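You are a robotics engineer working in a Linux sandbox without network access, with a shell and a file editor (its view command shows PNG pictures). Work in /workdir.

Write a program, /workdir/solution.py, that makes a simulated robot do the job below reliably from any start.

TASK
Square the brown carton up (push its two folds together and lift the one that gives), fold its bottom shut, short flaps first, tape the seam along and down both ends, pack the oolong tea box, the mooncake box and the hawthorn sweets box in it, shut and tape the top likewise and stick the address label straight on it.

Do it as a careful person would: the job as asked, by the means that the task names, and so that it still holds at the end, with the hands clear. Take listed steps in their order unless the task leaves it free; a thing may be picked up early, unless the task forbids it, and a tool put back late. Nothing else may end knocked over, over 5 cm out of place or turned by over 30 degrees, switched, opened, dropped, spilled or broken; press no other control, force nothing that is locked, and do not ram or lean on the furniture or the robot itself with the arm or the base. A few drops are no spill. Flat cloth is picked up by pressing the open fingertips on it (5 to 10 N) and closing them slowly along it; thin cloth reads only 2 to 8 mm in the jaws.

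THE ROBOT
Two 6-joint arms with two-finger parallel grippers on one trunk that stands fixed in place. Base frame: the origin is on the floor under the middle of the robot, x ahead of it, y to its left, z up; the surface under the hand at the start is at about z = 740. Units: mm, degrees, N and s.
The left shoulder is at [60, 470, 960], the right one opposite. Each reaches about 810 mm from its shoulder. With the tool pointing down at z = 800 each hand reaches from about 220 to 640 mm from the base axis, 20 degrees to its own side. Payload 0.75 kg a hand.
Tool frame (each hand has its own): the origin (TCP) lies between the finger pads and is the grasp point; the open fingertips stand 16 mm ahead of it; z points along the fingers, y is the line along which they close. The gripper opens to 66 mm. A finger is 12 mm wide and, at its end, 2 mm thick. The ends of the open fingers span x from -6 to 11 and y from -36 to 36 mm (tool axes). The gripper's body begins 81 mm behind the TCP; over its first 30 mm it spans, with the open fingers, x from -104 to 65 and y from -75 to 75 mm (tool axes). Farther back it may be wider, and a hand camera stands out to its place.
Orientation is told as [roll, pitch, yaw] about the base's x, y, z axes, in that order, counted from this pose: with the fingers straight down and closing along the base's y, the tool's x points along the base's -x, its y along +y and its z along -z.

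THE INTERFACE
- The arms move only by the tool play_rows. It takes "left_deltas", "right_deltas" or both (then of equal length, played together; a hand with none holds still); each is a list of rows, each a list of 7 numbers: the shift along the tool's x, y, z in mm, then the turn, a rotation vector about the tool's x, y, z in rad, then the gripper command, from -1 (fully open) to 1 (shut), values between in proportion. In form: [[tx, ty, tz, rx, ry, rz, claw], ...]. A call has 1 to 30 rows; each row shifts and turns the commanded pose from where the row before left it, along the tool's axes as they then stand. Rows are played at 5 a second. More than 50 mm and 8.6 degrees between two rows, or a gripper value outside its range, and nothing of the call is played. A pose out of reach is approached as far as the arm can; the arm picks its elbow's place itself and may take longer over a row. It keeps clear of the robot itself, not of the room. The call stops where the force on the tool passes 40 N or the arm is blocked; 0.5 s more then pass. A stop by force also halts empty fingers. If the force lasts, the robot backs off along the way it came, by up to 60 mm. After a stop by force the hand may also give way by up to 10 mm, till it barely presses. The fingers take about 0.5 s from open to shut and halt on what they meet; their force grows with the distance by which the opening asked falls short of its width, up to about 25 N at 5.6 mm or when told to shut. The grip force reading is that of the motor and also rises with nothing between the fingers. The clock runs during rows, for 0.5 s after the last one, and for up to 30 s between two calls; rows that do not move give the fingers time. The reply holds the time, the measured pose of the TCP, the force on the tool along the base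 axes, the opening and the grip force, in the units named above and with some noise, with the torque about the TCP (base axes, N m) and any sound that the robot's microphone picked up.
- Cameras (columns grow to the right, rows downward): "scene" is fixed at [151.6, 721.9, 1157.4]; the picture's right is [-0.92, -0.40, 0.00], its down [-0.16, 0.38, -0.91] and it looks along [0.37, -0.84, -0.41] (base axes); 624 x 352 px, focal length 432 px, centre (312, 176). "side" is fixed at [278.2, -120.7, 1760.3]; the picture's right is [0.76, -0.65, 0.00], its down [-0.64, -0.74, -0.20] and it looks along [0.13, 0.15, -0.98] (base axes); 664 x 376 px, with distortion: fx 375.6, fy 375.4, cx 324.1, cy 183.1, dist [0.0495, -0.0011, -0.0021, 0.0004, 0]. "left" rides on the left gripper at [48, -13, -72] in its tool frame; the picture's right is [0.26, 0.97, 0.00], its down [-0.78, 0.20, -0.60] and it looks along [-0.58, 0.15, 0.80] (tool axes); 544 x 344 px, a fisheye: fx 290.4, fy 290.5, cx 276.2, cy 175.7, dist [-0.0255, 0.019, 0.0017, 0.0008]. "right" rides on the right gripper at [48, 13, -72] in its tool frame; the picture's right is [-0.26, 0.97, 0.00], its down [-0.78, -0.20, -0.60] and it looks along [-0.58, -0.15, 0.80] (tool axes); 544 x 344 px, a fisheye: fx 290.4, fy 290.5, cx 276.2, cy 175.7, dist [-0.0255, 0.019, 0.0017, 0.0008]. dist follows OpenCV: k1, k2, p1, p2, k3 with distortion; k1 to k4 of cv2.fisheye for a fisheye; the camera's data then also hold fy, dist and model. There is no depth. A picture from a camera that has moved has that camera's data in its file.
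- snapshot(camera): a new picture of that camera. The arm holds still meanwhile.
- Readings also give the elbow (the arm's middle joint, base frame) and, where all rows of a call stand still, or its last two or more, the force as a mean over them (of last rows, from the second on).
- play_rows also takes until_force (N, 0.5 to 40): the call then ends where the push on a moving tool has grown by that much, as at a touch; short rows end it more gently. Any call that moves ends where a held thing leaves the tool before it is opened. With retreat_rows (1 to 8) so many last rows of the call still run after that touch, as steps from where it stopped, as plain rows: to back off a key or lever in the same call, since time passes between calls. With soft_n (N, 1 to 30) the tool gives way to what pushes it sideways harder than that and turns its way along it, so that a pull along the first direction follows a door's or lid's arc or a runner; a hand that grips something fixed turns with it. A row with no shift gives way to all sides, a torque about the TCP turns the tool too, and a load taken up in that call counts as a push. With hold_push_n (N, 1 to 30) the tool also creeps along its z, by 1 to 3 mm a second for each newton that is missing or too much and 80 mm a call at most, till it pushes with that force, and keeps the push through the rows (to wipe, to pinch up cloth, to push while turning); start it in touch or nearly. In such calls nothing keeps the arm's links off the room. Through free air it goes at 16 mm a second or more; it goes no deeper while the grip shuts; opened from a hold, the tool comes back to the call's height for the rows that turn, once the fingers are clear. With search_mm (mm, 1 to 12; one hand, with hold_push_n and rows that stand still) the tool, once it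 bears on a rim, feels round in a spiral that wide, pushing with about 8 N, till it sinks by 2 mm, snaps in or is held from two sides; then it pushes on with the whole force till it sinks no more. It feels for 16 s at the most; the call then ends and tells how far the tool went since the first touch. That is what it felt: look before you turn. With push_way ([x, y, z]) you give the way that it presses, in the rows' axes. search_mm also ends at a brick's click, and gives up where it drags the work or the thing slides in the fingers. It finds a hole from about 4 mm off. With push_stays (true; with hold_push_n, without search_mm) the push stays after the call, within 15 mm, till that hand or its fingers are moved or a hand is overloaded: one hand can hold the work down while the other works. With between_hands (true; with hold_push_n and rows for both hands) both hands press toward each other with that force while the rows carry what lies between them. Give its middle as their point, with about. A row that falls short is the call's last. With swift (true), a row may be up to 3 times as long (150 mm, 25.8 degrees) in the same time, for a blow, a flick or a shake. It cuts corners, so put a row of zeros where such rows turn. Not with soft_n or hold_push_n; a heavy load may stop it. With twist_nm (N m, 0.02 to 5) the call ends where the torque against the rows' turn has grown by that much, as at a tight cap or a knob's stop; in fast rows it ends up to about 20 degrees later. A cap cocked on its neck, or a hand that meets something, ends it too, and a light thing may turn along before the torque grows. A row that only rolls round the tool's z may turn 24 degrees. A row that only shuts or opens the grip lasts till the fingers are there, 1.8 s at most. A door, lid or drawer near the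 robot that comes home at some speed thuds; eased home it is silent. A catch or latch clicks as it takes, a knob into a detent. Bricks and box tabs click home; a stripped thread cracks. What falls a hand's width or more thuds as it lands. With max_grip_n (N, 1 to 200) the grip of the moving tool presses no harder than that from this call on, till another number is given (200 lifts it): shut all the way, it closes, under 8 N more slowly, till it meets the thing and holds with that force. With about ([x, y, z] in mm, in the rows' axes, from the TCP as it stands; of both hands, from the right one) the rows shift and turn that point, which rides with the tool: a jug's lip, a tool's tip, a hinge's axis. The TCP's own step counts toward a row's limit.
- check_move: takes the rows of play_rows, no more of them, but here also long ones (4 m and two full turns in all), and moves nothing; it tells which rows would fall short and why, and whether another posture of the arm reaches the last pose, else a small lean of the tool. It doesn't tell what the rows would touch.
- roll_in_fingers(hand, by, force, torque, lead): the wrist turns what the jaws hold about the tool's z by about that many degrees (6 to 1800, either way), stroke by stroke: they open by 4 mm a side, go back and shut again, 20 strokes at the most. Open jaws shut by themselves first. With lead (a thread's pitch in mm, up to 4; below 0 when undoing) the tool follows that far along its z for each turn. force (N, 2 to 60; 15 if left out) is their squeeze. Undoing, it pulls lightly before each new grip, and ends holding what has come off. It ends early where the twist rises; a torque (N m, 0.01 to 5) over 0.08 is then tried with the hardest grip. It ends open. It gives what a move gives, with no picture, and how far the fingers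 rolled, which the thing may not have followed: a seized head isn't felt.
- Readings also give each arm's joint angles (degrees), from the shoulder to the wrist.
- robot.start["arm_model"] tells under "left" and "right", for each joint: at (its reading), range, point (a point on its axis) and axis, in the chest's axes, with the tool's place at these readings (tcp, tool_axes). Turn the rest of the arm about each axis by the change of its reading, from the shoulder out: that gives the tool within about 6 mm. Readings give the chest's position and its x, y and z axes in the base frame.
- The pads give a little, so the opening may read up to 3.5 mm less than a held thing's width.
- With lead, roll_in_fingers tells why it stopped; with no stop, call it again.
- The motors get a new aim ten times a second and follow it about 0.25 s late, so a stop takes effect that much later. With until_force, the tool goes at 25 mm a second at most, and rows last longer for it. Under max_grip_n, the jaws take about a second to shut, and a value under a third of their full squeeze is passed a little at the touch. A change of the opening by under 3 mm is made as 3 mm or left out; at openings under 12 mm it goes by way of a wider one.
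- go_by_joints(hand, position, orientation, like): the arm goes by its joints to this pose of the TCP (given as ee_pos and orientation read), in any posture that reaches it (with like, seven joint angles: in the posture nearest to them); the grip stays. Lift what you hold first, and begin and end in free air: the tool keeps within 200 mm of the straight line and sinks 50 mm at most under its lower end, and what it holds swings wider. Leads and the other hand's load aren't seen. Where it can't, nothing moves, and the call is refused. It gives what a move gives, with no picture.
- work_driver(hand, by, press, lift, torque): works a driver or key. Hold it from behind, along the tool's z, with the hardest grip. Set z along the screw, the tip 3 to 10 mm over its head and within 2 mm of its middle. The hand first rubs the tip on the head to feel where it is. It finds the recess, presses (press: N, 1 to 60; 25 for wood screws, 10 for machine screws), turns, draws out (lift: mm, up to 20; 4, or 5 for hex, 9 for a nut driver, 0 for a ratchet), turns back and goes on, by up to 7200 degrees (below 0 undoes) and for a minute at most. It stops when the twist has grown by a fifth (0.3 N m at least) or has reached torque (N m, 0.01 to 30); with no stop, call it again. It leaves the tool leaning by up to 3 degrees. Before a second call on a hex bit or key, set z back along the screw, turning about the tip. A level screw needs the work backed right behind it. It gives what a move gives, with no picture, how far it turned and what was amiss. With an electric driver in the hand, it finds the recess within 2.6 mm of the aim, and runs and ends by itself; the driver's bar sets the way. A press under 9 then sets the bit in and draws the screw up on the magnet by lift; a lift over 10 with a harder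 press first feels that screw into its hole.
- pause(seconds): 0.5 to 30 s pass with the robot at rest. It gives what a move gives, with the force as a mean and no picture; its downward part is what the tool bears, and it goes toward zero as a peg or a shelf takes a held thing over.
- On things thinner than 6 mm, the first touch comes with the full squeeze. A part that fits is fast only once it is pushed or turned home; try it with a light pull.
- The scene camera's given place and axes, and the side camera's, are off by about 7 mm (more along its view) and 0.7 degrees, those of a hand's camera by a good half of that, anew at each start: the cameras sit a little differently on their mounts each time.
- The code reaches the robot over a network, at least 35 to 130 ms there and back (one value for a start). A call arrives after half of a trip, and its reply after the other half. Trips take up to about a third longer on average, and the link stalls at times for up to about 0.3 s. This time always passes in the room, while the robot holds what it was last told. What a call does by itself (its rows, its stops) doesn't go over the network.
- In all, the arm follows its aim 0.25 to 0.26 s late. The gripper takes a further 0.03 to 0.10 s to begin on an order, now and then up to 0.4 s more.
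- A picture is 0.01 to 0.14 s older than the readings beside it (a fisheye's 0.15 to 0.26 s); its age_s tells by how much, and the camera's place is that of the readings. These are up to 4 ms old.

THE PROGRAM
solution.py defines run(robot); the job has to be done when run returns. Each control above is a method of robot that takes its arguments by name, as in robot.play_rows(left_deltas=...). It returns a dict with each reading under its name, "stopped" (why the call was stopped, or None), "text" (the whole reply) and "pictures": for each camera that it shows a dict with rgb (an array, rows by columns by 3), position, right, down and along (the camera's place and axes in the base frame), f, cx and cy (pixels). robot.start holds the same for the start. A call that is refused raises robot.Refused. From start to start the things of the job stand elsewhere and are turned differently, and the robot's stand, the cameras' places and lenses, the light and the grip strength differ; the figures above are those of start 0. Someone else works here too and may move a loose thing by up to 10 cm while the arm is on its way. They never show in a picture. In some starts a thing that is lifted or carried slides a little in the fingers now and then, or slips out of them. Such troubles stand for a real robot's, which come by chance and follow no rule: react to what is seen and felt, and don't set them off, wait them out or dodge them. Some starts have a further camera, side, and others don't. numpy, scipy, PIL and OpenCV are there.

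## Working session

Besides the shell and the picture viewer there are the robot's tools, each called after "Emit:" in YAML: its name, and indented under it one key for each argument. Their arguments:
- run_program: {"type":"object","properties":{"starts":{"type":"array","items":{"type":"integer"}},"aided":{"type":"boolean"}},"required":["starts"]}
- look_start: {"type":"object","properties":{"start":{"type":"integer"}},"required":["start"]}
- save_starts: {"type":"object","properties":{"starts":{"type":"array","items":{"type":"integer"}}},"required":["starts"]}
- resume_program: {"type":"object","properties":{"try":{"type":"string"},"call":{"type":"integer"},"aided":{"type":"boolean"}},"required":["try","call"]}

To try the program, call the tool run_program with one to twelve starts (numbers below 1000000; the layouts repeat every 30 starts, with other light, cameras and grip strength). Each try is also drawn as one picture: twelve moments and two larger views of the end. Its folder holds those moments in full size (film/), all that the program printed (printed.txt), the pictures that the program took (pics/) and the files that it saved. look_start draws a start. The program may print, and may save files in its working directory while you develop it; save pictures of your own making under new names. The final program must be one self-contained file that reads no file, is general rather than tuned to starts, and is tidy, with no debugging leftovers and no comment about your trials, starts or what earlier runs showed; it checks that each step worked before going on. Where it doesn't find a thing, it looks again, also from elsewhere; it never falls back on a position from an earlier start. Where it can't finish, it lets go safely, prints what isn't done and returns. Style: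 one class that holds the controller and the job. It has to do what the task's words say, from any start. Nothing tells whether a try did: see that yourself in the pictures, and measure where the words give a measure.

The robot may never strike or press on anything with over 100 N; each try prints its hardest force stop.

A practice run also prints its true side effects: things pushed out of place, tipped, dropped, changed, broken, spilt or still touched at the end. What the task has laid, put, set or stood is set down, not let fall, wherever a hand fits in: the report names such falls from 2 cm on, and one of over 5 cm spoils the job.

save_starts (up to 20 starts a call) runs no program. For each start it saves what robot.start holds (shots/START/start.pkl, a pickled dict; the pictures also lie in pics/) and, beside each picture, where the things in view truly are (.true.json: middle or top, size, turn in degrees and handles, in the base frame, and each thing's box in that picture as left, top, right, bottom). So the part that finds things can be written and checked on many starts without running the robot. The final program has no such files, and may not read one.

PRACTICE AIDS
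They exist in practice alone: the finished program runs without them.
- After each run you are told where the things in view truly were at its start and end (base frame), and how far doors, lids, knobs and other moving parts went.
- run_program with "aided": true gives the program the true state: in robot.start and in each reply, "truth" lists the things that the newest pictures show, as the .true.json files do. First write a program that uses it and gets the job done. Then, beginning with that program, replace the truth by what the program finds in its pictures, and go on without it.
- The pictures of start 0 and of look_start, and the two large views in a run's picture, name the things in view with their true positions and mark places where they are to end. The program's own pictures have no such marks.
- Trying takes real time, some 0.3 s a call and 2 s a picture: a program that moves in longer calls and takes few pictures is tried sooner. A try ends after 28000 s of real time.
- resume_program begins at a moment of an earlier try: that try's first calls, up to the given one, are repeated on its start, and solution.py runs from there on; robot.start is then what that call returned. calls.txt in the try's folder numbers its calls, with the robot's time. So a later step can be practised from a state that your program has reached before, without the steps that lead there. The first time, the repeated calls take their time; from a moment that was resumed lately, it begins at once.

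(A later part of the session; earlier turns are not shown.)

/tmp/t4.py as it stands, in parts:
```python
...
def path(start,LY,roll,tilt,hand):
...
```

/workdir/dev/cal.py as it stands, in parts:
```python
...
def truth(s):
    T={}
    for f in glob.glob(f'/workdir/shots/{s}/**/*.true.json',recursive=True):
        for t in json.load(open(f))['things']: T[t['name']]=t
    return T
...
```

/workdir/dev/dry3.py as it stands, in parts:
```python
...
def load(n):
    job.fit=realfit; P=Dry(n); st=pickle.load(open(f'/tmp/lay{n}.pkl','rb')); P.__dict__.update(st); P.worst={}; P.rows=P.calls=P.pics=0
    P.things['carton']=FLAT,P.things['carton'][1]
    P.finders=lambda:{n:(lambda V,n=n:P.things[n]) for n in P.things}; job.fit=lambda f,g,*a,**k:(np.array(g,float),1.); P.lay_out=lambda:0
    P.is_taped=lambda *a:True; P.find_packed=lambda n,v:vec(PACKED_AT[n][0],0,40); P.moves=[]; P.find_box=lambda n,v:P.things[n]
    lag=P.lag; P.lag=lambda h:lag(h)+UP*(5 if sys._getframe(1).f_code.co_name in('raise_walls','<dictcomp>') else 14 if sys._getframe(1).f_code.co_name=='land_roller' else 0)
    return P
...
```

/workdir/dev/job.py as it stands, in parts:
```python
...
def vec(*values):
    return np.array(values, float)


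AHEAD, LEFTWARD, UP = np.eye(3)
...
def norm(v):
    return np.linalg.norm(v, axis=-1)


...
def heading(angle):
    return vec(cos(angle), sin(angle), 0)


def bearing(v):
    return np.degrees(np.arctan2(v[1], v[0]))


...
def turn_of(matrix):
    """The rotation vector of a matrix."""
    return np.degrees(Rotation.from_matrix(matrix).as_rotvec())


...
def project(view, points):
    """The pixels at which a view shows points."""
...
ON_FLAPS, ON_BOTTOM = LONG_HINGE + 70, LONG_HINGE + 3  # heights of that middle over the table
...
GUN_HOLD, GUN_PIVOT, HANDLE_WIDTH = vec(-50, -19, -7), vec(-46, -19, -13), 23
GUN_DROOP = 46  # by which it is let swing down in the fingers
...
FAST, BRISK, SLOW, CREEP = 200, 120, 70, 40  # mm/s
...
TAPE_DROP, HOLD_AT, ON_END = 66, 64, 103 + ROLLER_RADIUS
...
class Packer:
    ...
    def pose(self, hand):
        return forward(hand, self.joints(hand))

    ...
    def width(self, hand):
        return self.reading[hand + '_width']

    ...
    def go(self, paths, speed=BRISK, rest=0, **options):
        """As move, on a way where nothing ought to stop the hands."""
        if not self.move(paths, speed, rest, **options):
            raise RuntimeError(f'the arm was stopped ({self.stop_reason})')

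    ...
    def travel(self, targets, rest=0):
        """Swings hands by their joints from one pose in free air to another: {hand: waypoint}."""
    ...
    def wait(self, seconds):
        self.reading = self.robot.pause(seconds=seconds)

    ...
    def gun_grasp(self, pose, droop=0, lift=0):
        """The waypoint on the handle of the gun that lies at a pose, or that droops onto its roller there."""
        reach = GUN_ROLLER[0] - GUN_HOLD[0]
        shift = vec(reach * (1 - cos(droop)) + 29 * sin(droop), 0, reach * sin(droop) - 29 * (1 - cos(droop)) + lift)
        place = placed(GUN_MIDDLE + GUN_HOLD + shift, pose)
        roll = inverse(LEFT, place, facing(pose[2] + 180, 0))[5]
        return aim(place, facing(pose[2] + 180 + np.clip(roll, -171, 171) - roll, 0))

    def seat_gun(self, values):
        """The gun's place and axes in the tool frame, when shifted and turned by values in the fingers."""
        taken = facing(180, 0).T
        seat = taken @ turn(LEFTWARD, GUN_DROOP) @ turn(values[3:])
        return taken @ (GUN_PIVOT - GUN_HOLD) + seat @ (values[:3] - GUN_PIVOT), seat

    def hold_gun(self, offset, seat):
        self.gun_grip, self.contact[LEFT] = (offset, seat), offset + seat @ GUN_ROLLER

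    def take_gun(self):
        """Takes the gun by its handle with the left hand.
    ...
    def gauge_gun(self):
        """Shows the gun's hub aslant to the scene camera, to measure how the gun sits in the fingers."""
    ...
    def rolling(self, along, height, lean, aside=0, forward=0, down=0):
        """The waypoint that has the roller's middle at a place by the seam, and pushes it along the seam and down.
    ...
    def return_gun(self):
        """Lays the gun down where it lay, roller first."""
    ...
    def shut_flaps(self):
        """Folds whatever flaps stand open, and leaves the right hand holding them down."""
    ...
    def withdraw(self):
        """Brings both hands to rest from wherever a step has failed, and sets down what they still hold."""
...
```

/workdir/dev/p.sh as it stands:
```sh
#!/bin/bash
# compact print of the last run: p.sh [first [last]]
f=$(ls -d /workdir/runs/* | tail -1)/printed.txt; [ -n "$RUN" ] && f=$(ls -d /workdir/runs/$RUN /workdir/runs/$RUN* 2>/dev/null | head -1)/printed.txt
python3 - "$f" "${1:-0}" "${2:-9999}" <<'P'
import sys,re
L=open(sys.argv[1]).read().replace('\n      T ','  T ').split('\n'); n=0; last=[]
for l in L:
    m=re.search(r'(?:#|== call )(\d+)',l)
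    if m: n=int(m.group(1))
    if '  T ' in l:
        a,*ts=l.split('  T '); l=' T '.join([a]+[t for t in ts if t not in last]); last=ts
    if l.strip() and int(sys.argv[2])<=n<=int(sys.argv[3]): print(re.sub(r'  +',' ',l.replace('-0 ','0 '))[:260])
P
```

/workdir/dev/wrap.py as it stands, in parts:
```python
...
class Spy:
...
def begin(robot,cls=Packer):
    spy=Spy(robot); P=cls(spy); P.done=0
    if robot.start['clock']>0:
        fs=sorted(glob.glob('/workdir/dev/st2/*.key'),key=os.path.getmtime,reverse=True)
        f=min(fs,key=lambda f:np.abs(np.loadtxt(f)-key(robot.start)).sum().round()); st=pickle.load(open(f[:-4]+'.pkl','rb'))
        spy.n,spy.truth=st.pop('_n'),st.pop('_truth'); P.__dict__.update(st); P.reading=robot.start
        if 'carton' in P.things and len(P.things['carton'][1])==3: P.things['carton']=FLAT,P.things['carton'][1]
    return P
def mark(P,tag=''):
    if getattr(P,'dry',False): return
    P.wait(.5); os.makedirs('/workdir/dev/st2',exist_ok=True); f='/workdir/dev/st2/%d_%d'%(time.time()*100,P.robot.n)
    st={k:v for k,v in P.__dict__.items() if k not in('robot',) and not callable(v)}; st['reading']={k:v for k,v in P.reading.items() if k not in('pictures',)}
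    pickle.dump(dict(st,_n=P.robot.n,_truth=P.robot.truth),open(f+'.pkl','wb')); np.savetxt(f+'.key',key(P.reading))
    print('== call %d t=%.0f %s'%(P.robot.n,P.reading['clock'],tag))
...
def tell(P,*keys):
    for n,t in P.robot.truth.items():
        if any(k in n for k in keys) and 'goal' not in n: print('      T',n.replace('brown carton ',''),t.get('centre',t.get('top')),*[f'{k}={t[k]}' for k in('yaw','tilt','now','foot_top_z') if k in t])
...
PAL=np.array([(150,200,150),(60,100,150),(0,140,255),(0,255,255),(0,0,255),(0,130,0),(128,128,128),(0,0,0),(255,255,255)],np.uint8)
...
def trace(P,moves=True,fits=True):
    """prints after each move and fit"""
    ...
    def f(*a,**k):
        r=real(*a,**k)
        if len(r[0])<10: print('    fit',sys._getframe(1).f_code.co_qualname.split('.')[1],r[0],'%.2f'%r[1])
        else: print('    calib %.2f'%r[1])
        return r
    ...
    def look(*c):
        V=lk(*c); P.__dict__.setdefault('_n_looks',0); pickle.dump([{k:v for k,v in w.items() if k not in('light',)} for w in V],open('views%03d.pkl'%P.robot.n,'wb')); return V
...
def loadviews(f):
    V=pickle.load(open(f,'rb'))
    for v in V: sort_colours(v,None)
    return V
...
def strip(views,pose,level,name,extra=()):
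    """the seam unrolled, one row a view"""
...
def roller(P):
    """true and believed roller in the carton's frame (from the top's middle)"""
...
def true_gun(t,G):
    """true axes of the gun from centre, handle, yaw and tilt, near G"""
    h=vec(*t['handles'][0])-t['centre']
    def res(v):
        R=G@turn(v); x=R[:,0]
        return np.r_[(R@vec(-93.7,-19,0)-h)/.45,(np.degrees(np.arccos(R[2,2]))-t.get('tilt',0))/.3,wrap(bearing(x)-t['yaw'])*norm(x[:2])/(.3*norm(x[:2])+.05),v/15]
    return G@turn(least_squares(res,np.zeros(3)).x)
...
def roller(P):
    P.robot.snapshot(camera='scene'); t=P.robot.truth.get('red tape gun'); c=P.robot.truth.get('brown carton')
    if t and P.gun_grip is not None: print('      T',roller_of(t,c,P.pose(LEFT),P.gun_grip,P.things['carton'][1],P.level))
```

```bash
cd /workdir; cat > solution.py <<'E'
import sys; sys.path.insert(0,'/workdir/dev')
from wrap import *
def st(P,tag):
    t=P.robot.truth.get('red tape gun'); p,Q=P.pose(LEFT); off,seat_=P.seat_gun(np.zeros(6)); G=Q@seat_; Gt=true_gun(t,G)
    print(tag,'#%d t%.0f z%.0f w%.1f g%.1f'%(P.robot.n,P.reading['clock'],p[2],P.width(LEFT),P.reading['left_gripper_force']),'pivot',((t['centre']+Gt@GUN_PIVOT-(p+Q@off)-G@GUN_PIVOT)@G).round(),'rot',turn_of(G.T@Gt).round(),'foot',t.get('foot_top_z'))
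def run(robot):
    P=begin(robot)
    for k in range(4):
        try:
            P.take_gun(); P.look('side'); st(P,'taken')
            hanging=P.gun_grasp(P.gun_home,GUN_DROOP,35)
            for i in range(4):
                P.wait(8); st(P,'waited')
                P.go({LEFT:[hanging]},rest=1); st(P,'down')
                P.go({LEFT:[{**hanging,'place':hanging['place']+155*UP-60*AHEAD}]}); st(P,'up')
            P.return_gun(); tell(P,'gun')
        except RuntimeError as e:
            print('FAIL',e); st(P,'lost'); P.withdraw(); tell(P,'gun')
    print('\n'*3000)
E
```

```text
(no output)
```

Emit:
resume_program:
  try: "105_start7"
  call: 36
  aided: true

```text
start 7: the program ran to its end; ended at 239 s after 126 calls; force stops 0; side effects: none; picture: runs/106_start7/film.png
truly, at the start (base frame, mm): brown carton middle [420.0, 109.0, 742.0], turned -88.0 degrees; oolong tea box middle [336.0, -268.0, 760.0], turned 60.0 degrees; brown carton inside top [375.0, 107.0, 813.0], turned -88.0 degrees; mooncake box middle [459.0, -354.0, 758.0], turned 76.0 degrees; hawthorn sweets box middle [320.0, -436.0, 756.0], turned -87.0 degrees; address label middle [651.0, -282.0, 815.0], turned -79.0 degrees; brown carton left bottom flap middle [336.0, 135.0, 748.0], turned to 0.0 degrees (shut 90.0, open 0.0); brown carton front bottom flap middle [334.0, 105.0, 742.0], turned to 0.0 degrees (shut 90.0, open 0.0); brown carton left wall middle [419.0, 139.0, 748.0], turned to 2.0 degrees (shut 90.0, open 0.0); brown carton back bottom flap middle [339.0, -35.0, 751.0], turned to 0.0 degrees (shut 90.0, open 0.0); brown carton back wall middle [426.0, -31.0, 751.0], turned to 178.0 degrees (shut 90.0, open 0.0); brown carton right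 bottom flap middle [345.0, -65.0, 744.0], turned to -0.0 degrees (shut 90.0, open 0.0); brown carton left top flap middle [501.0, 142.0, 748.0], turned to 0.0 degrees (shut 90.0, open 0.0); brown carton front top flap middle [506.0, 112.0, 742.0], turned to 0.0 degrees (shut 90.0, open 0.0); brown carton right wall middle [427.0, -62.0, 744.0], turned to 2.0 degrees (shut 90.0, open 0.0); brown carton back top flap middle [512.0, -28.0, 751.0], turned to 0.0 degrees (shut 90.0, open 0.0)
truly, at the end (base frame, mm): brown carton middle [420.0, 109.0, 742.0], turned -88.0 degrees; oolong tea box middle [336.0, -268.0, 760.0], turned 60.0 degrees; brown carton inside top [375.0, 107.0, 813.0], turned -88.0 degrees; mooncake box middle [459.0, -354.0, 758.0], turned 76.0 degrees; hawthorn sweets box middle [320.0, -436.0, 756.0], turned -87.0 degrees; address label middle [651.0, -282.0, 815.0], turned -79.0 degrees; brown carton left bottom flap middle [336.0, 135.0, 748.0], turned to 0.0 degrees (shut 90.0, open 0.0); brown carton left wall middle [419.0, 139.0, 748.0], turned to 2.0 degrees (shut 90.0, open 0.0); brown carton front bottom flap middle [334.0, 105.0, 742.0], turned to 0.0 degrees (shut 90.0, open 0.0); brown carton right bottom flap middle [345.0, -65.0, 744.0], turned to -0.0 degrees (shut 90.0, open 0.0); brown carton back bottom flap middle [339.0, -35.0, 751.0], turned to 0.0 degrees (shut 90.0, open 0.0); brown carton left top flap middle [501.0, 142.0, 748.0], turned to 0.0 degrees (shut 90.0, open 0.0); brown carton right wall middle [427.0, -62.0, 744.0], turned to 2.0 degrees (shut 90.0, open 0.0); red tape gun middle [342.0, 485.0, 767.0], turned 21.0 degrees; brown carton back wall middle [426.0, -31.0, 751.0], turned to 178.0 degrees (shut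 90.0, open 0.0); brown carton front top flap middle [506.0, 112.0, 742.0], turned to 0.0 degrees (shut 90.0, open 0.0)
truly, parts that move: brown carton left bottom flap turns from 90 (shut) to 0 (open) degrees: 0 at the start, 0 to 0 on the way, 0 at the end; brown carton front bottom flap turns from 90 (shut) to 0 (open) degrees: 0 at the start, 0 to 0 on the way, 0 at the end; brown carton left wall turns from 90 (shut) to 0 (open) degrees: 2 at the start, 2 to 2 on the way, 2 at the end; brown carton back bottom flap turns from 90 (shut) to 0 (open) degrees: 0 at the start, 0 to 0 on the way, 0 at the end; brown carton back wall turns from 90 (shut) to 0 (open) degrees: 178 at the start, 178 to 178 on the way, 178 at the end; brown carton right bottom flap turns from 90 (shut) to 0 (open) degrees: -0 at the start, -0 to -0 on the way, -0 at the end; brown carton left top flap turns from 90 (shut) to 0 (open) degrees: 0 at the start, 0 to 0 on the way, 0 at the end; brown carton front top flap turns from 90 (shut) to 0 (open) degrees: 0 at the start, 0 to 0 on the way, 0 at the end
```

```bash
cd /workdir; dev/p.sh | cut -c1-150
```

```text
taken #53 t76 z1081 w21.8 g26.5 pivot [ 2. 2. -0.] rot [-3. 1. -0.] foot [912.0, 1182.0]
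waited #54 t85 z1085 w21.8 g26.7 pivot [ 3. 3. -1.] rot [-0. 2. -0.] foot [916.0, 1186.0]
down #55 t87 z932 w21.8 g26.1 pivot [ 3. 2. -0.] rot [-1. 2. -0.] foot [763.0, 1033.0]
up #56 t89 z1081 w21.8 g26.1 pivot [ 3. -1. 3.] rot [-19. -1. -0.] foot [911.0, 1182.0]
waited #57 t97 z1085 w21.8 g25.6 pivot [ 3. 2. -0.] rot [-3. 2. 0.] foot [915.0, 1185.0]
down #58 t100 z930 w21.8 g26.4 pivot [ 2. 2. -0.] rot [-1. 2. 0.] foot [762.0, 1031.0]
up #59 t102 z1082 w21.8 g25.8 pivot [ 2. 2. -0.] rot [-3. 1. -0.] foot [912.0, 1183.0]
waited #60 t110 z1085 w21.8 g25.3 pivot [ 3. 2. -0.] rot [-3. 2. 0.] foot [916.0, 1186.0]
down #61 t112 z931 w21.8 g25.9 pivot [ 2. 2. -0.] rot [-0. 2. 0.] foot [763.0, 1032.0]
up #62 t114 z1081 w21.8 g26.1 pivot [ 3. 2. -1.] rot [-3. 2. -0.] foot [912.0, 1182.0]
waited #63 t123 z1085 w21.8 g25.9 pivot [ 2. 3. -1.] rot [2. 2. 0.] foot [917.0, 1186.0]
 !!#64 ['heard: thud', 'stopped in row 7 (left hand): the held thing left the tool; the commanded pose is now the measured one']
FAIL the arm was stopped (stopped in row 7 (left hand): the held thing left the tool; the commanded pose is now the measured one)
lost #64 t125 z954 w0.0 g19.2 pivot [ 14. 175. -207.] rot [-165. -16. -67.] foot [739.0, 812.0] T red tape gun [342.0, 485.0, 767.0] yaw=21.0 tilt=175
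FAIL the gun is not to be seen
lost #95 t161 z1080 w65.9 g0.0 pivot [ 259. 150. -150.] rot [-124. 71. -64.] foot [723.0, 810.0]
FAIL the gun is not to be seen
lost #124 t194 z1080 w65.9 g0.1 pivot [ 260. 154. -149.] rot [-124. 71. -65.] foot [723.0, 810.0]
FAIL the gun is not to be seen
lost #153 t226 z1079 w65.9 g0.2 pivot [ 260. 151. -148.] rot [-124. 72. -65.] foot [723.0, 810.0]
```

```bash
cd /workdir; RUN=105_start25 dev/p.sh 131 260 | cut -c1-200; cat dev/tp.py
```

```text
== call 131 t=198 stand it on end T 296 92 861 y-100 t90 lw=89
 fit find_carton [351.1 43.8 45.9 -1.3 0.4 -1.6 0.6] 0.94
 fit find_carton [349.4 43.6 45.9 -1.1 83.4 -0.9 86. ] 0.91
 fit find_carton [349.3 46.2 46.1 90. 90. 90. 90. ] 0.92
 fit find_gun [425.5 396.3 14.9] 0.88
 fit take_gun [427.9 396. 14.3] 0.86
 fit gauge_gun [ 1.6 -2. -3.9 -0.1 5.5 -0.1] 0.83
 #185 w 24.1 a 0 T roller [-118 14 -70] believed [-91 -15 -72] rot [-5 -7 8] carton [-1 6 1]
 #187 w 22.8 a 0 T roller [-116 20 -0] believed [-98 -12 -4] rot [-4 -8 6] carton [-1 6 1]
 #190 w 25.6 a -9 T roller [-118 10 -74] believed [-78 -25 -75] rot [-8 -9 11] carton [-1 6 1]
 #192 w 22.4 a -9 T roller [-119 23 -9] believed [-99 -20 -10] rot [-12 -10 5] carton [-1 6 1]
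 #195 w 25.4 a 9 T roller [-118 29 -79] believed [-79 -6 -75] rot [-9 -9 11] carton [-1 6 1]
 #197 w 22.1 a 9 T roller [-119 45 -7] believed [-100 -3 -6] rot [-15 -10 5] carton [-1 6 1]
 #200 w 26.7 a 0 T roller [-120 33 -79] believed [-68 -18 -76] rot [-18 -13 12] carton [-1 6 1]
 #202 w 21.6 a 0 T roller [-119 36 -10] believed [-101 -12 -5] rot [-14 -10 4] carton [-1 6 -0]
FAIL #203 shut and tape the bottom RuntimeError('the tape does not take on the end of the carton') [('seal', 1635), ('lay_tape', 1557), ('tape_near_end', 1505)]
 #203 l 262 -76 1101 lag 10 8 1 F -3 6 -8 w 21.6 || r 393 81 929 lag 0 -2 -1 F 0 -2 19 w 59.9 T 293 99 862 y-134 t90 kb=90 fb=90 lb=90 lw=89 rb=91
Trying to shut and tape the bottom: the tape does not take on the end of the carton
 fit find_carton [371. 19.3 42.1 90. 90. 90. 90. ] 0.07
 fit find_carton [371. 19.3 42.1 90. 90. 90. 90. ] 0.07
 fit find_carton [369.8 13.8 41.3 93.4 86.6 -29. 86. ] 0.06
 fit find_carton [351.5 26. 33.2 53.8 89.8 76. 86. ] 0.05
 fit find_carton [344.3 42.4 19.4 47.1 88.8 25.8 86. ] 0.06
 fit find_carton [361.9 39.7 40.1 45.9 95.8 -31.7 85.9] 0.05
 fit find_carton [367.6 -0.5 65. -6.5 58.4 -49.6 87.3] 0.03
 fit find_carton [484.4 173.1 -1.9 90. 90. 90. 90. ] 0.76
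 fit find_gun [445.1 397.1 14.6] 0.91
NOT YET #251 shut and tape the bottom T 488 246 861 y178 t90 kb=52 fb=51 lb=88 lw=87 rb=88
FAIL #251 shut and tape the bottom RuntimeError('the right hand does not reach [ 509. 50. 1013.]') [('shut_flaps', 1620), ('travel', 731), ('go', 668), ('move', 640)]
 #251 l 336 317 1059 lag 2 0 -6 F 4 -2 2 w 66.0 || r 336 -319 1064 lag 1 -1 -1 F 4 2 1 w 65.9
Trying to shut and tape the bottom: the right hand does not reach [ 509. 50. 1013.]
 fit find_carton [484.2 173.1 -1.9 90. 90. 90. 90. ] 0.75
 fit find_carton [484.2 173.1 -1.9 90. 90. 90. 90. ] 0.75
 fit find_carton [484.4 173.4 -2. 58.9 82.3 50.8 86. ] 0.87
"""taping harness: records views and truth at each move of lay_tape"""
from wrap import *
def record(P,cams=('left','right','scene')):
    mv=P.move; P._log=[]
    def m(paths,*a,**k):
        r=mv(paths,*a,**k); fr=sys._getframe(1).f_back
        if fr.f_code.co_name in('lay_tape',) and LEFT in paths or fr.f_code.co_name=='travel' and fr.f_back.f_code.co_name in('gauge_gun',):
            P.wait(.5); V=Packer.look(P,*cams); print('  #%d line %d w %.1f'%(P.robot.n,fr.f_lineno,P.width(LEFT))); roller(P)
            P._log.append(dict(line=fr.f_lineno,views=[{k:v for k,v in w.items() if k not in('light',)} for w in V],pose=P.pose(LEFT),q=P.joints(LEFT),grip=P.gun_grip,width=P.width(LEFT),goal=P.goal[LEFT],carton=P.things['carton'][1],level=P.level,truth={k:v for k,v in P.robot.truth.items() if k in('red tape gun','brown carton')}))
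            pickle.dump(P._log,open('tape.pkl','wb'))
        return r
    P.move=m
def window(P):
    P.robot.n>120 or (P.shut_flaps(), mark(P,'shut')); P.take_gun(); s=P; end,top=113,10; s.gauge_gun()
    def go(*W,sp=CREEP,tag=''):
        r=s.rips; s.go({LEFT:list(W)},sp,rest=1); print('  #%d %s rips %d w %.1f'%(s.robot.n,tag,s.rips-r,s.width(LEFT))); roller(s)
    s.travel({LEFT: s.rolling(-50, 35, 0, 130)})
    s.go({LEFT: [s.rolling(-132, 30, 0, 70), s.rolling(-132, 0, -3, 30)]})
    for a in (-14,):
        s.go({LEFT: [s.rolling(-132, -10, -5,a), s.rolling(-132, -TAPE_DROP, -5,a)]}, rest=1)
        go(s.rolling(-end, -TAPE_DROP, -5,a, forward=13),tag='near%d'%a); go(s.rolling(-end, -10, -5,a, forward=13))
        s.go({LEFT:[s.rolling(-end, -6, -5,a, forward=5),s.rolling(-end,24,-5,a,forward=5)]},CREEP)
    first=True
    for a in (-12,-17,-22,-6,-2,2):
        s.go({LEFT:[s.rolling(-75,22,3,a),s.rolling(-75,top,5,a)]},CREEP); go(s.rolling(-75,top,5,a,down=10),tag='top%d'%a)
        if first:
            s.go({RIGHT: [s.astride(HOLD_AT, 0, 15), s.beside(HOLD_AT,0,15), s.beside(0,0, 15)]}); s.go({RIGHT: [s.beside(0,0), s.beside(0,15)]}, CREEP); roller(s); first=False
        go(s.rolling(-10,top,7,a,down=10)); go(s.rolling(60,top,7,a,down=10))
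        s.go({LEFT:[s.rolling(60,top,7,a),s.rolling(70,90,7,a),s.rolling(-75,60,3,a)]},SLOW)
    s.go({LEFT:[s.rolling(40,60,7),s.rolling(96,30,12)]}); s.go({RIGHT: [s.beside(0,0, 15),s.beside(-55,0,15), s.astride(-70, 0, 15)]})
    s.go({RIGHT: [s.astride(-70, 0), s.astride(-70, 15)]}, CREEP)
    for a,tw in ((-10,0),(-18,0),(-26,0),(-10,-6),(-10,6)):
        def R(*x,**k):
            w=s.rolling(*x,aside=a,**k); G=w['axes']@s.gun_grip[1]; return s.gun_aim(w['place']+w['axes']@s.contact[LEFT],G@turn(AHEAD,tw),w['push'])
        s.go({LEFT: [R(96, 25, 12), R(108, 25, 45), R(122, 10, 72)]}, SLOW)
        go(R(120, -12, 78),tag='far%d,%d'%(a,tw)); go(R(end, -12, 80, forward=-10)); go(R(end, -38, 80, forward=-10)); go(R(end, -62, 80, forward=-10))
        s.go({LEFT: [R(135, 8 - TAPE_DROP, 60), R(205, 30 - TAPE_DROP, 40),R(190,40,25)]}, SLOW)
```

```bash
cd /workdir; cat >> dev/wrap.py <<'E'
def st(P,tag=''):
    """true seat against the nominal one"""
    t=P.robot.truth.get('red tape gun'); p,Q=P.pose(LEFT); off,seat_=P.seat_gun(np.zeros(6)); G=Q@seat_; Gt=true_gun(t,G)
    print(tag,'#%d w%.1f g%.1f'%(P.robot.n,P.width(LEFT),P.reading['left_gripper_force']),'pivot',((t['centre']+Gt@GUN_PIVOT-(p+Q@off)-G@GUN_PIVOT)@G).round(),'rot',turn_of(G.T@Gt).round(1))
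E
cat > solution.py <<'E'
import sys; sys.path.insert(0,'/workdir/dev')
from wrap import *
def run(robot):
    P=begin(robot); trace(P,False); s=P
    P.shut_flaps(); mark(P,'shut')
    P.take_gun(); P.look('scene'); st(P,'taken'); s.gauge_gun(); st(P,'gauged')
    s.hold_gun(*s.seat_gun(np.zeros(6)))
    s.travel({LEFT: s.rolling(-50, 35, 0, 130)})
    s.go({LEFT: [s.rolling(-132, 30, 0, 70), s.rolling(-132, 0, -3, 30)]})
    w0=s.width(LEFT)
    for rise in (.2,.6,1.2):
        s.go({LEFT: [s.rolling(-132, -10, -5), s.rolling(-132, -TAPE_DROP, -5)]}, rest=1); roller(P); st(P,'free')
        for a in range(-120,-80,3):
            s.go({LEFT:[s.rolling(a,-TAPE_DROP,-5)]},CREEP,rest=1); print('  a',a,'w %.2f'%s.width(LEFT),'F',(vec(*s.reading['left_wrist_force'])@heading(46)).round(1),end=''); roller(P)
            if s.width(LEFT)>w0+rise: break
        for h in (-40,-10):
            s.go({LEFT:[s.rolling(a,h,-5)]},CREEP,rest=1); print('  up w %.2f'%s.width(LEFT),end=''); roller(P)
    s.go({LEFT:[s.rolling(-132,-10,-5),s.rolling(-132,60,-5,30)]},CREEP)
    print('\n'*3000)
E
```

```text
(no output)
```

Emit:
resume_program:
  try: "105_start25"
  call: 131
  aided: true

```text
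start 25: the program ran to its end; ended at 361 s after 143 calls; force stops 0; side effects: parcel back bottom is still touched; parcel front bottom is still touched; pc gun is still touched; picture: runs/107_start25/film.png
truly, at the start (base frame, mm): brown carton middle [411.0, 148.0, 742.0], turned -80.0 degrees; oolong tea box middle [296.0, -173.0, 760.0], turned -18.0 degrees; brown carton inside top [367.0, 140.0, 813.0], turned -80.0 degrees; mooncake box middle [519.0, -315.0, 758.0], turned 9.0 degrees; hawthorn sweets box middle [381.0, -387.0, 756.0], turned 14.0 degrees; address label middle [466.0, -172.0, 815.0], turned -61.0 degrees; label feeder middle [488.0, -159.0, 777.0], turned -61.0 degrees; brown carton right bottom flap middle [360.0, -34.0, 744.0], turned to -0.0 degrees (shut 90.0, open 0.0); brown carton back bottom flap middle [351.0, -5.0, 751.0], turned to 0.0 degrees (shut 90.0, open 0.0); brown carton right wall middle [441.0, -20.0, 744.0], turned to 2.0 degrees (shut 90.0, open 0.0); brown carton back wall middle [436.0, 10.0, 751.0], turned to 178.0 degrees (shut 90.0, open 0.0); brown carton front bottom flap middle [326.0, 132.0, 742.0], turned to 0.0 degrees (shut 90.0, open 0.0); brown carton left bottom flap middle [325.0, 163.0, 748.0], turned to 0.0 degrees (shut 90.0, open 0.0); brown carton left wall middle [406.0, 177.0, 748.0], turned to 2.0 degrees (shut 90.0, open 0.0); brown carton back top flap middle [521.0, 25.0, 751.0], turned to 0.0 degrees (shut 90.0, open 0.0); brown carton left top flap middle [487.0, 192.0, 748.0], turned to 0.0 degrees (shut 90.0, open 0.0)
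truly, at the end (base frame, mm): brown carton middle [291.0, 100.0, 861.0], turned -134.0 degrees; oolong tea box middle [334.0, -281.0, 760.0], turned 0.0 degrees; brown carton inside top [343.0, 50.0, 906.0], turned -134.0 degrees; mooncake box middle [519.0, -315.0, 758.0], turned 9.0 degrees; hawthorn sweets box middle [381.0, -387.0, 756.0], turned 14.0 degrees; address label middle [466.0, -172.0, 815.0], turned -61.0 degrees; brown carton left bottom flap middle [388.0, 97.0, 908.0], turned to 91.0 degrees (shut 90.0, open 0.0); brown carton back bottom flap middle [368.0, 24.0, 912.0], turned to 90.4 degrees (shut 90.0, open 0.0); brown carton front bottom flap middle [317.0, 75.0, 912.0], turned to 90.4 degrees (shut 90.0, open 0.0); brown carton left wall middle [414.0, 123.0, 861.0], turned to 89.4 degrees (shut 90.0, open 0.0); red tape gun middle [191.0, -71.0, 1106.0], turned 47.0 degrees; brown carton back wall middle [394.0, -1.0, 861.0], turned to 90.6 degrees (shut 90.0, open 0.0); brown carton right bottom flap middle [297.0, 2.0, 908.0], turned to 91.0 degrees (shut 90.0, open 0.0); brown carton left top flap middle [414.0, 123.0, 779.0], turned to -0.0 degrees (shut 90.0, open 0.0); brown carton right wall middle [272.0, -23.0, 861.0], turned to 89.4 degrees (shut 90.0, open 0.0); brown carton front top flap middle [292.0, 99.0, 775.0], turned to 2.3 degrees (shut 90.0, open 0.0)
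truly, parts that move: brown carton right bottom flap turns from 90 (shut) to 0 (open) degrees: -0 at the start, -0 to 143.3 on the way, 91 at the end; brown carton back bottom flap turns from 90 (shut) to 0 (open) degrees: 0 at the start, -12.2 to 90.4 on the way, 90.4 at the end; brown carton right wall turns from 90 (shut) to 0 (open) degrees: 2 at the start, 2 to 135 on the way, 89.4 at the end; brown carton back wall turns from 90 (shut) to 0 (open) degrees: 178 at the start, 45 to 178 on the way, 90.6 at the end; brown carton front bottom flap turns from 90 (shut) to 0 (open) degrees: 0 at the start, -0.5 to 90.4 on the way, 90.4 at the end; brown carton left bottom flap turns from 90 (shut) to 0 (open) degrees: 0 at the start, 0 to 142.8 on the way, 91 at the end; brown carton left wall turns from 90 (shut) to 0 (open) degrees: 2 at the start, 2 to 135 on the way, 89.4 at the end; brown carton back top flap turns from 90 (shut) to 0 (open) degrees: 0 at the start, -0.3 to 3.2 on the way, -0.3 at the end
```

```bash
cd /workdir; dev/p.sh | cut -c1-170
```

```text
 fit find_carton [351.1 44.3 45.9 -0.7 0.2 -1.2 0.3] 0.93
 fit find_carton [349.3 44.3 45.5 -1. 83.5 -1. 86.2] 0.92
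 fit find_carton [347.1 47.9 45.1 90. 90. 90. 90. ] 0.91
== call 166 t=271 shut
 fit find_gun [425.3 396.4 14.9] 0.88
 fit take_gun [428. 396.4 14.5] 0.87
taken #181 w21.8 g22.8 pivot [-4. 4. -1.] rot [ 1.8 1.3 -0.5]
 fit gauge_gun [ 1.8 -2.6 -3.7 -0.2 5.9 -0.1] 0.83
gauged #183 w21.8 g23.2 pivot [-1. -5. 6.] rot [ 0.6 0.6 -0. ] T roller [-128 -16 -49] believed [-134 -13 -54] rot [3 1 -1] carton [-1 5 1]
free #187 w21.8 g22.8 pivot [-4. -2. 5.] rot [ 2.6 1.3 -0.8]
 a -120 w 21.80 F -4.3 T roller [-113 -11 -59] believed [-120 -12 -64] rot [-2 1 -1] carton [-1 5 1]
 a -117 w 21.80 F -5.5 T roller [-115 -10 -64] believed [-120 -9 -68] rot [1 1 -0] carton [-1 5 1]
 a -114 w 21.80 F -6.6 T roller [-115 -9 -65] believed [-120 -8 -70] rot [0 1 -0] carton [-1 5 1]
 a -111 w 21.80 F -8.0 T roller [-113 -8 -65] believed [-119 -7 -70] rot [1 1 -1] carton [-1 5 1]
 a -108 w 21.80 F -7.5 T roller [-113 -6 -66] believed [-118 -7 -71] rot [-2 1 -0] carton [-1 5 1]
 a -105 w 21.80 F -8.0 T roller [-113 -8 -65] believed [-117 -7 -70] rot [1 1 -0] carton [-1 5 1]
 a -102 w 21.80 F -7.6 T roller [-115 -8 -68] believed [-115 -7 -71] rot [0 1 1] carton [-1 5 1]
 a -99 w 22.00 F -8.6 T roller [-114 -7 -68] believed [-114 -7 -71] rot [-1 1 2] carton [-1 5 1]
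 a -96 w 22.10 F -8.2 T roller [-116 -12 -69] believed [-111 -8 -70] rot [4 1 3] carton [-1 5 1]
 up w 22.10 T roller [-116 -4 -44] believed [-110 -6 -46] rot [-3 1 3] carton [-1 5 1]
 up w 22.20 T roller [-116 -3 -15] believed [-111 -6 -17] rot [-3 1 3] carton [-1 5 1] T roller [-132 -12 -54] believed [-134 -10 -57] rot [1 1 0] carton [-1 5 1]
free #211 w21.8 g23.0 pivot [-3. -2. 6.] rot [1.3 1.3 0.3]
 a -120 w 21.80 F -4.1 T roller [-118 -8 -67] believed [-120 -9 -70] rot [-2 1 0] carton [-1 5 1]
 a -117 w 21.80 F -5.5 T roller [-118 -9 -68] believed [-118 -10 -71] rot [0 1 1] carton [-1 5 1]
 a -114 w 21.80 F -5.3 T roller [-114 -9 -67] believed [-117 -9 -71] rot [-1 1 0] carton [-1 5 1]
 a -111 w 21.80 F -6.0 T roller [-114 -10 -67] believed [-116 -9 -71] rot [1 1 0] carton [-1 5 1]
 a -108 w 21.80 F -6.0 T roller [-114 -8 -68] believed [-117 -8 -71] rot [-2 1 0] carton [-1 5 1]
 a -105 w 21.80 F -6.9 T roller [-112 -11 -67] believed [-116 -8 -71] rot [1 1 -0] carton [-1 5 1]
 a -102 w 21.80 F -8.2 T roller [-113 -6 -67] believed [-115 -7 -71] rot [-2 1 1] carton [-1 5 1]
 a -99 w 22.00 F -7.9 T roller [-114 -11 -68] believed [-114 -8 -71] rot [2 1 1] carton [-1 5 1]
 a -96 w 22.00 F -8.3 T roller [-115 -15 -69] believed [-112 -9 -70] rot [5 2 2] carton [-1 5 1]
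 a -93 w 22.20 F -9.2 T roller [-116 -4 -71] believed [-110 -9 -70] rot [-5 0 3] carton [-1 5 1]
 a -90 w 22.40 F -7.2 T roller [-115 -8 -70] believed [-108 -9 -71] rot [0 0 3] carton [-1 5 1]
 a -87 w 22.50 F -9.1 T roller [-115 -6 -71] believed [-105 -9 -71] rot [-3 0 4] carton [-1 5 1]
 up w 22.90 T roller [-113 -7 -49] believed [-102 -7 -48] rot [1 1 5] carton [-1 5 1]
 up w 22.90 T roller [-114 -6 -18] believed [-102 -6 -18] rot [-2 1 5] carton [-1 5 1] T roller [-134 -12 -55] believed [-135 -11 -56] rot [-1 1 1] carton [-1 5 1]
free #241 w21.8 g23.3 pivot [-2. -3. 6.] rot [-0.8 1.1 0.9]
 a -120 w 21.80 F -5.0 T roller [-120 -12 -67] believed [-122 -11 -69] rot [1 1 1] carton [-1 5 1]
 a -117 w 21.80 F -3.9 T roller [-114 -10 -71] believed [-117 -10 -72] rot [-1 1 0] carton [-1 5 1]
 a -114 w 21.80 F -5.9 T roller [-115 -8 -71] believed [-116 -9 -72] rot [-1 1 1] carton [-1 5 1]
 a -111 w 21.80 F -7.2 T roller [-113 -11 -70] believed [-116 -9 -71] rot [2 1 0] carton [-1 5 1]
 a -108 w 21.80 F -7.0 T roller [-113 -11 -69] believed [-116 -9 -71] rot [1 1 0] carton [-1 5 1]
 a -105 w 21.80 F -7.5 T roller [-113 -9 -70] believed [-116 -9 -71] rot [-1 1 0] carton [-1 5 1]
 a -102 w 21.80 F -8.5 T roller [-115 -9 -71] believed [-115 -8 -71] rot [0 1 1] carton [-1 5 1]
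 a -99 w 21.80 F -7.7 T roller [-113 -12 -70] believed [-114 -9 -71] rot [3 1 1] carton [-1 5 1]
 a -96 w 22.00 F -8.7 T roller [-114 -13 -71] believed [-112 -9 -71] rot [1 2 2] carton [-1 5 1]
 a -93 w 22.20 F -7.5 T roller [-116 -7 -73] believed [-109 -9 -72] rot [-2 0 3] carton [-1 5 1]
 a -90 w 22.40 F -8.9 T roller [-114 -8 -73] believed [-107 -9 -71] rot [0 0 3] carton [-1 5 1]
 a -87 w 22.50 F -9.0 T roller [-114 -9 -73] believed [-105 -9 -72] rot [1 1 4] carton [-1 5 1]
 a -84 w 22.80 F -8.7 T roller [-114 -7 -74] believed [-102 -10 -71] rot [-3 0 5] carton [-1 5 1]
 a -81 w 23.00 F -9.2 T roller [-114 -7 -75] believed [-99 -10 -72] rot [-4 0 6] carton [-1 5 1]
 !!#270 ['heard: rip']
 up w 23.10 T roller [-112 -5 -49] believed [-99 -7 -47] rot [-2 1 5] carton [-1 5 1]
 !!#272 ['heard: rip']
 up w 23.10 T roller [-114 -5 -19] believed [-99 -7 -16] rot [-2 1 6] carton [-1 5 1]
```

```bash
cd /workdir; ls runs/107_start25/*.pkl | tr '\n' ' '; python3 - <<'E'
import sys; sys.path.insert(0,'dev')
from wrap import *
V=loadviews('runs/107_start25/views183.pkl'); v=V[0]
im=cv2.resize(v['rgb'][...,::-1],None,fx=2,fy=2,interpolation=cv2.INTER_CUBIC)
cv2.imwrite('v/a.png',np.hstack([im[100:,200:900],cv2.resize(PAL[v['colour']],None,fx=2,fy=2,interpolation=0)[100:,200:900]]))
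E
```

```text
runs/107_start25/views143.pkl runs/107_start25/views154.pkl runs/107_start25/views165.pkl runs/107_start25/views170.pkl runs/107_start25/views172.pkl runs/107_start25/views181.pkl runs/107_start25/views183.pkl 
```

View /workdir/v/a.png

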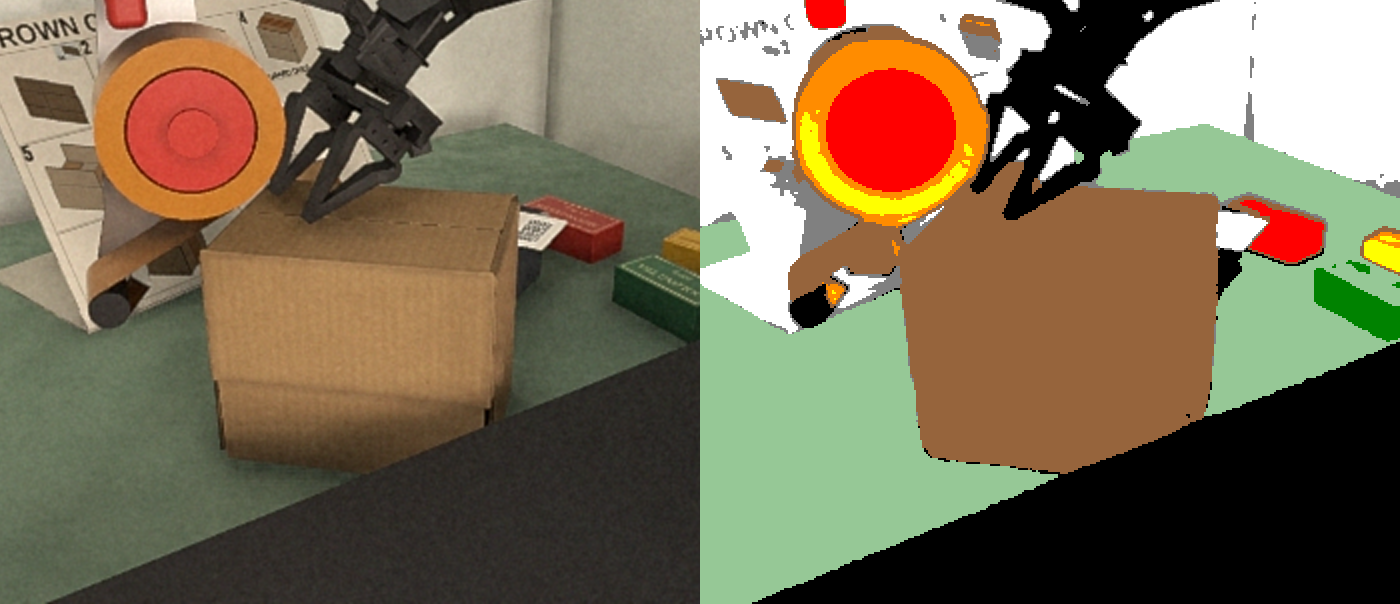

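```bash
cd /workdir; python3 - <<'E'
import sys,pickle,glob,json; sys.path.insert(0,'dev')
from wrap import *
for s in range(30):
    st_=pickle.load(open(f'shots/{s}/start.pkl','rb')); c=st_['pictures']['scene']; a=vec(*c['along']); e=vec(*c['position'])
    T={t['name']:t for f in glob.glob(f'shots/{s}/**/*.true.json',recursive=True) for t in (lambda j:j if isinstance(j,list) else j.get('things',[]))(json.load(open(f)))}
    g=T.get('red tape gun',{})
    print(s,e.round(),'az %.0f el %.0f f %.0f'%(bearing(a),np.degrees(np.arcsin(a[2])),c['f']),c['rgb'].shape[:2],'side' in st_['pictures'],g.get('centre'),g.get('yaw'))
V=[]
for n in (189,194,199,204,209): V+=loadviews(f'runs/105_start7/views{n}.pkl')
V=[V[i] for i in (0,1,2,3,9,13,17)]
strip(V,vec(346.4,42.6,46.8),ON_FLAPS,'v/a.png')
E
```

```text
0 [ 152.  722. 1157.] az -66 el -24 f 432 (352, 624) True None None
1 [ 184.  746. 1252.] az -67 el -32 f 460 (352, 624) True None None
2 [ 121.  716. 1276.] az -64 el -32 f 484 (352, 624) True None None
3 [ 439.  773. 1246.] az -86 el -28 f 469 (352, 624) True [585.0, 451.0, 769.0] -3.0
4 [ 270.  715. 1236.] az -80 el -31 f 460 (352, 624) True None None
5 [ 203.  760. 1264.] az -74 el -32 f 484 (352, 624) True [490.0, 383.0, 769.0] -4.0
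6 [ 157.  722. 1221.] az -68 el -30 f 439 (352, 624) True None None
7 [ 244.  741. 1260.] az -74 el -29 f 484 (352, 624) True None None
8 [-305.  323. 1224.] az -30 el -26 f 484 (352, 624) True [448.0, 400.0, 769.0] 9.0
9 [ 259.  804. 1148.] az -76 el -22 f 462 (352, 624) True None None
10 [ 294.  763. 1264.] az -81 el -30 f 457 (352, 624) True [467.0, 468.0, 769.0] 27.0
11 [ 161. 1146. 1140.] az -70 el -14 f 484 (352, 624) True [544.0, 434.0, 769.0] 10.0
12 [ 330.  745. 1152.] az -82 el -22 f 460 (352, 624) True None None
13 [ 206.  798. 1164.] az -72 el -22 f 484 (352, 624) True [444.0, 434.0, 769.0] 10.0
14 [ 219.  702. 1049.] az -76 el -15 f 429 (352, 624) True None None
15 [ 236. 1092. 1097.] az -74 el -11 f 484 (352, 624) True None None
16 [ 176.  739. 1181.] az -65 el -24 f 484 (352, 624) True [437.0, 385.0, 769.0] 15.0
17 [ 115.  724. 1232.] az -66 el -30 f 455 (352, 624) True None None
18 [ 227.  717. 1128.] az -68 el -21 f 435 (352, 624) True None None
19 [  60.  829. 1122.] az -56 el -20 f 484 (352, 624) True [465.0, 389.0, 769.0] 13.0
20 [ 110.  737. 1250.] az -65 el -28 f 484 (352, 624) True None None
21 [ 154.  730. 1179.] az -67 el -23 f 484 (352, 624) True None None
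22 [ 235.  744. 1246.] az -71 el -28 f 484 (352, 624) True None None
23 [ 221.  726. 1234.] az -74 el -30 f 477 (352, 624) True None None
24 [ 150.  710. 1219.] az -63 el -29 f 459 (352, 624) True None None
25 [-220.  380. 1184.] az -33 el -25 f 480 (352, 624) True None None
26 [ 502.   42. 2184.] az -150 el -86 f 428 (352, 624) True None None
27 [ 282.  806. 1109.] az -74 el -18 f 484 (352, 624) True [494.0, 434.0, 769.0] 10.0
28 [ 203. 1152. 1224.] az -77 el -18 f 484 (352, 624) True None None
29 [ 432.  781. 1152.] az -90 el -24 f 438 (352, 624) True [424.0, 420.0, 769.0] 14.0
```

View /workdir/v/a.png

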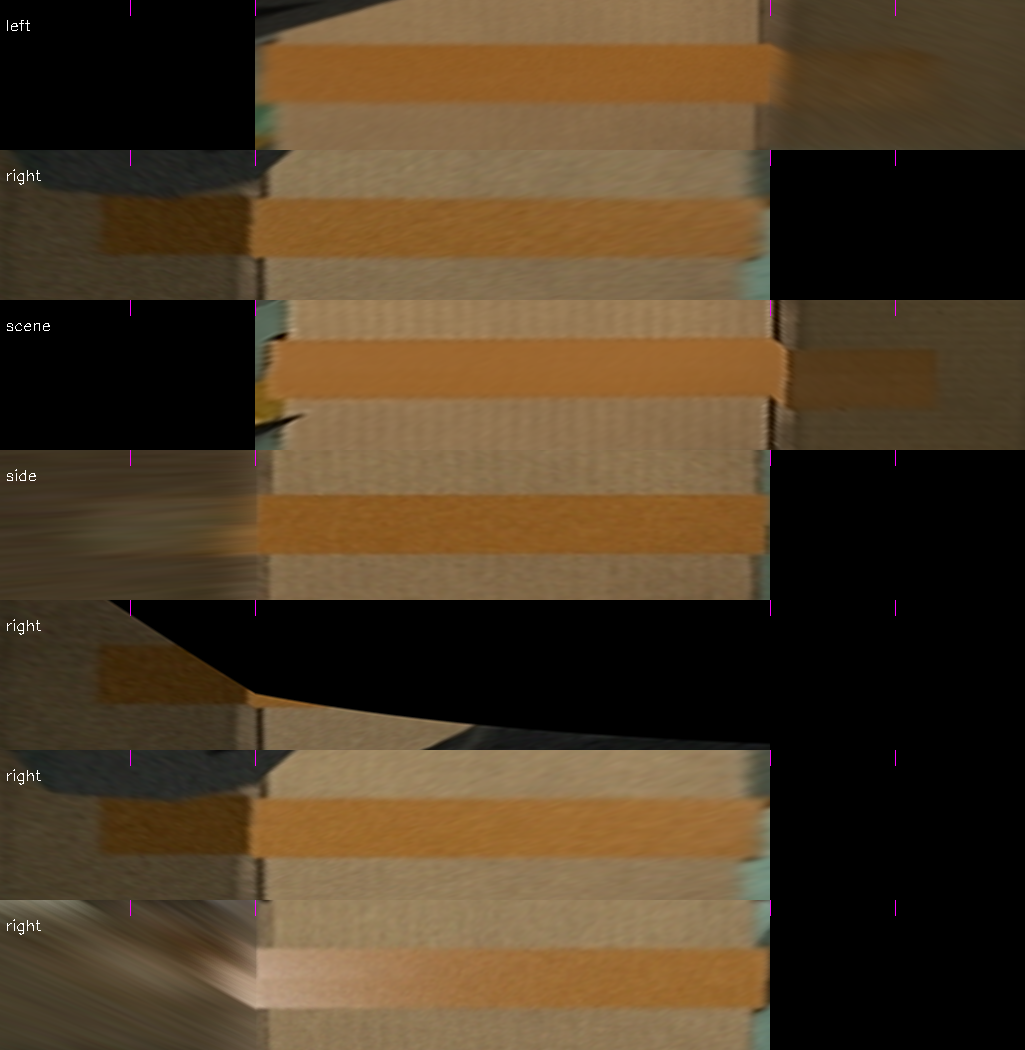

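```bash
cd /workdir; ls runs/106_start7/*.pkl | tr '\n' ' '; python3 - <<'E'
import sys,glob; sys.path.insert(0,'dev')
from wrap import *
rows=[]
for run,ns,c in (('106_start7',None,(342,485)),('105_start7',(194,199,204,209,214),(376,418))):
    fs=sorted(glob.glob(f'runs/{run}/views*.pkl')); fs=[f for f in fs if (int(f[-7:-4]) in ns if ns else 70<int(f[-7:-4])<97)]
    V=[v for f in fs for v in loadviews(f)]
    V=[v for v in V if v['camera']=='left']+[v for v in V if v['camera']=='side'][:1]
    ims=[]
    for v in V[:6]:
        px=project(v,vec(*c,770)); k=230/ (v['f']*380/norm(v['eye']-vec(*c,770))); M=np.array([[k,0,115-k*px[0]],[0,k,115-k*px[1]]])
        ims.append(np.vstack([cv2.warpAffine(s,M,(230,230)) for s in (v['rgb'][...,::-1],PAL[v['colour']])]))
    ims+=[ims[0]*0]*(6-len(ims)); rows.append(np.hstack(ims))
cv2.imwrite('v/a.png',np.vstack(rows))
E
```

```text
ls: cannot access 'runs/106_start7/*.pkl': No such file or directory
Traceback (most recent call last):
  File "<stdin>", line 12, in <module>
IndexError: list index out of range
```

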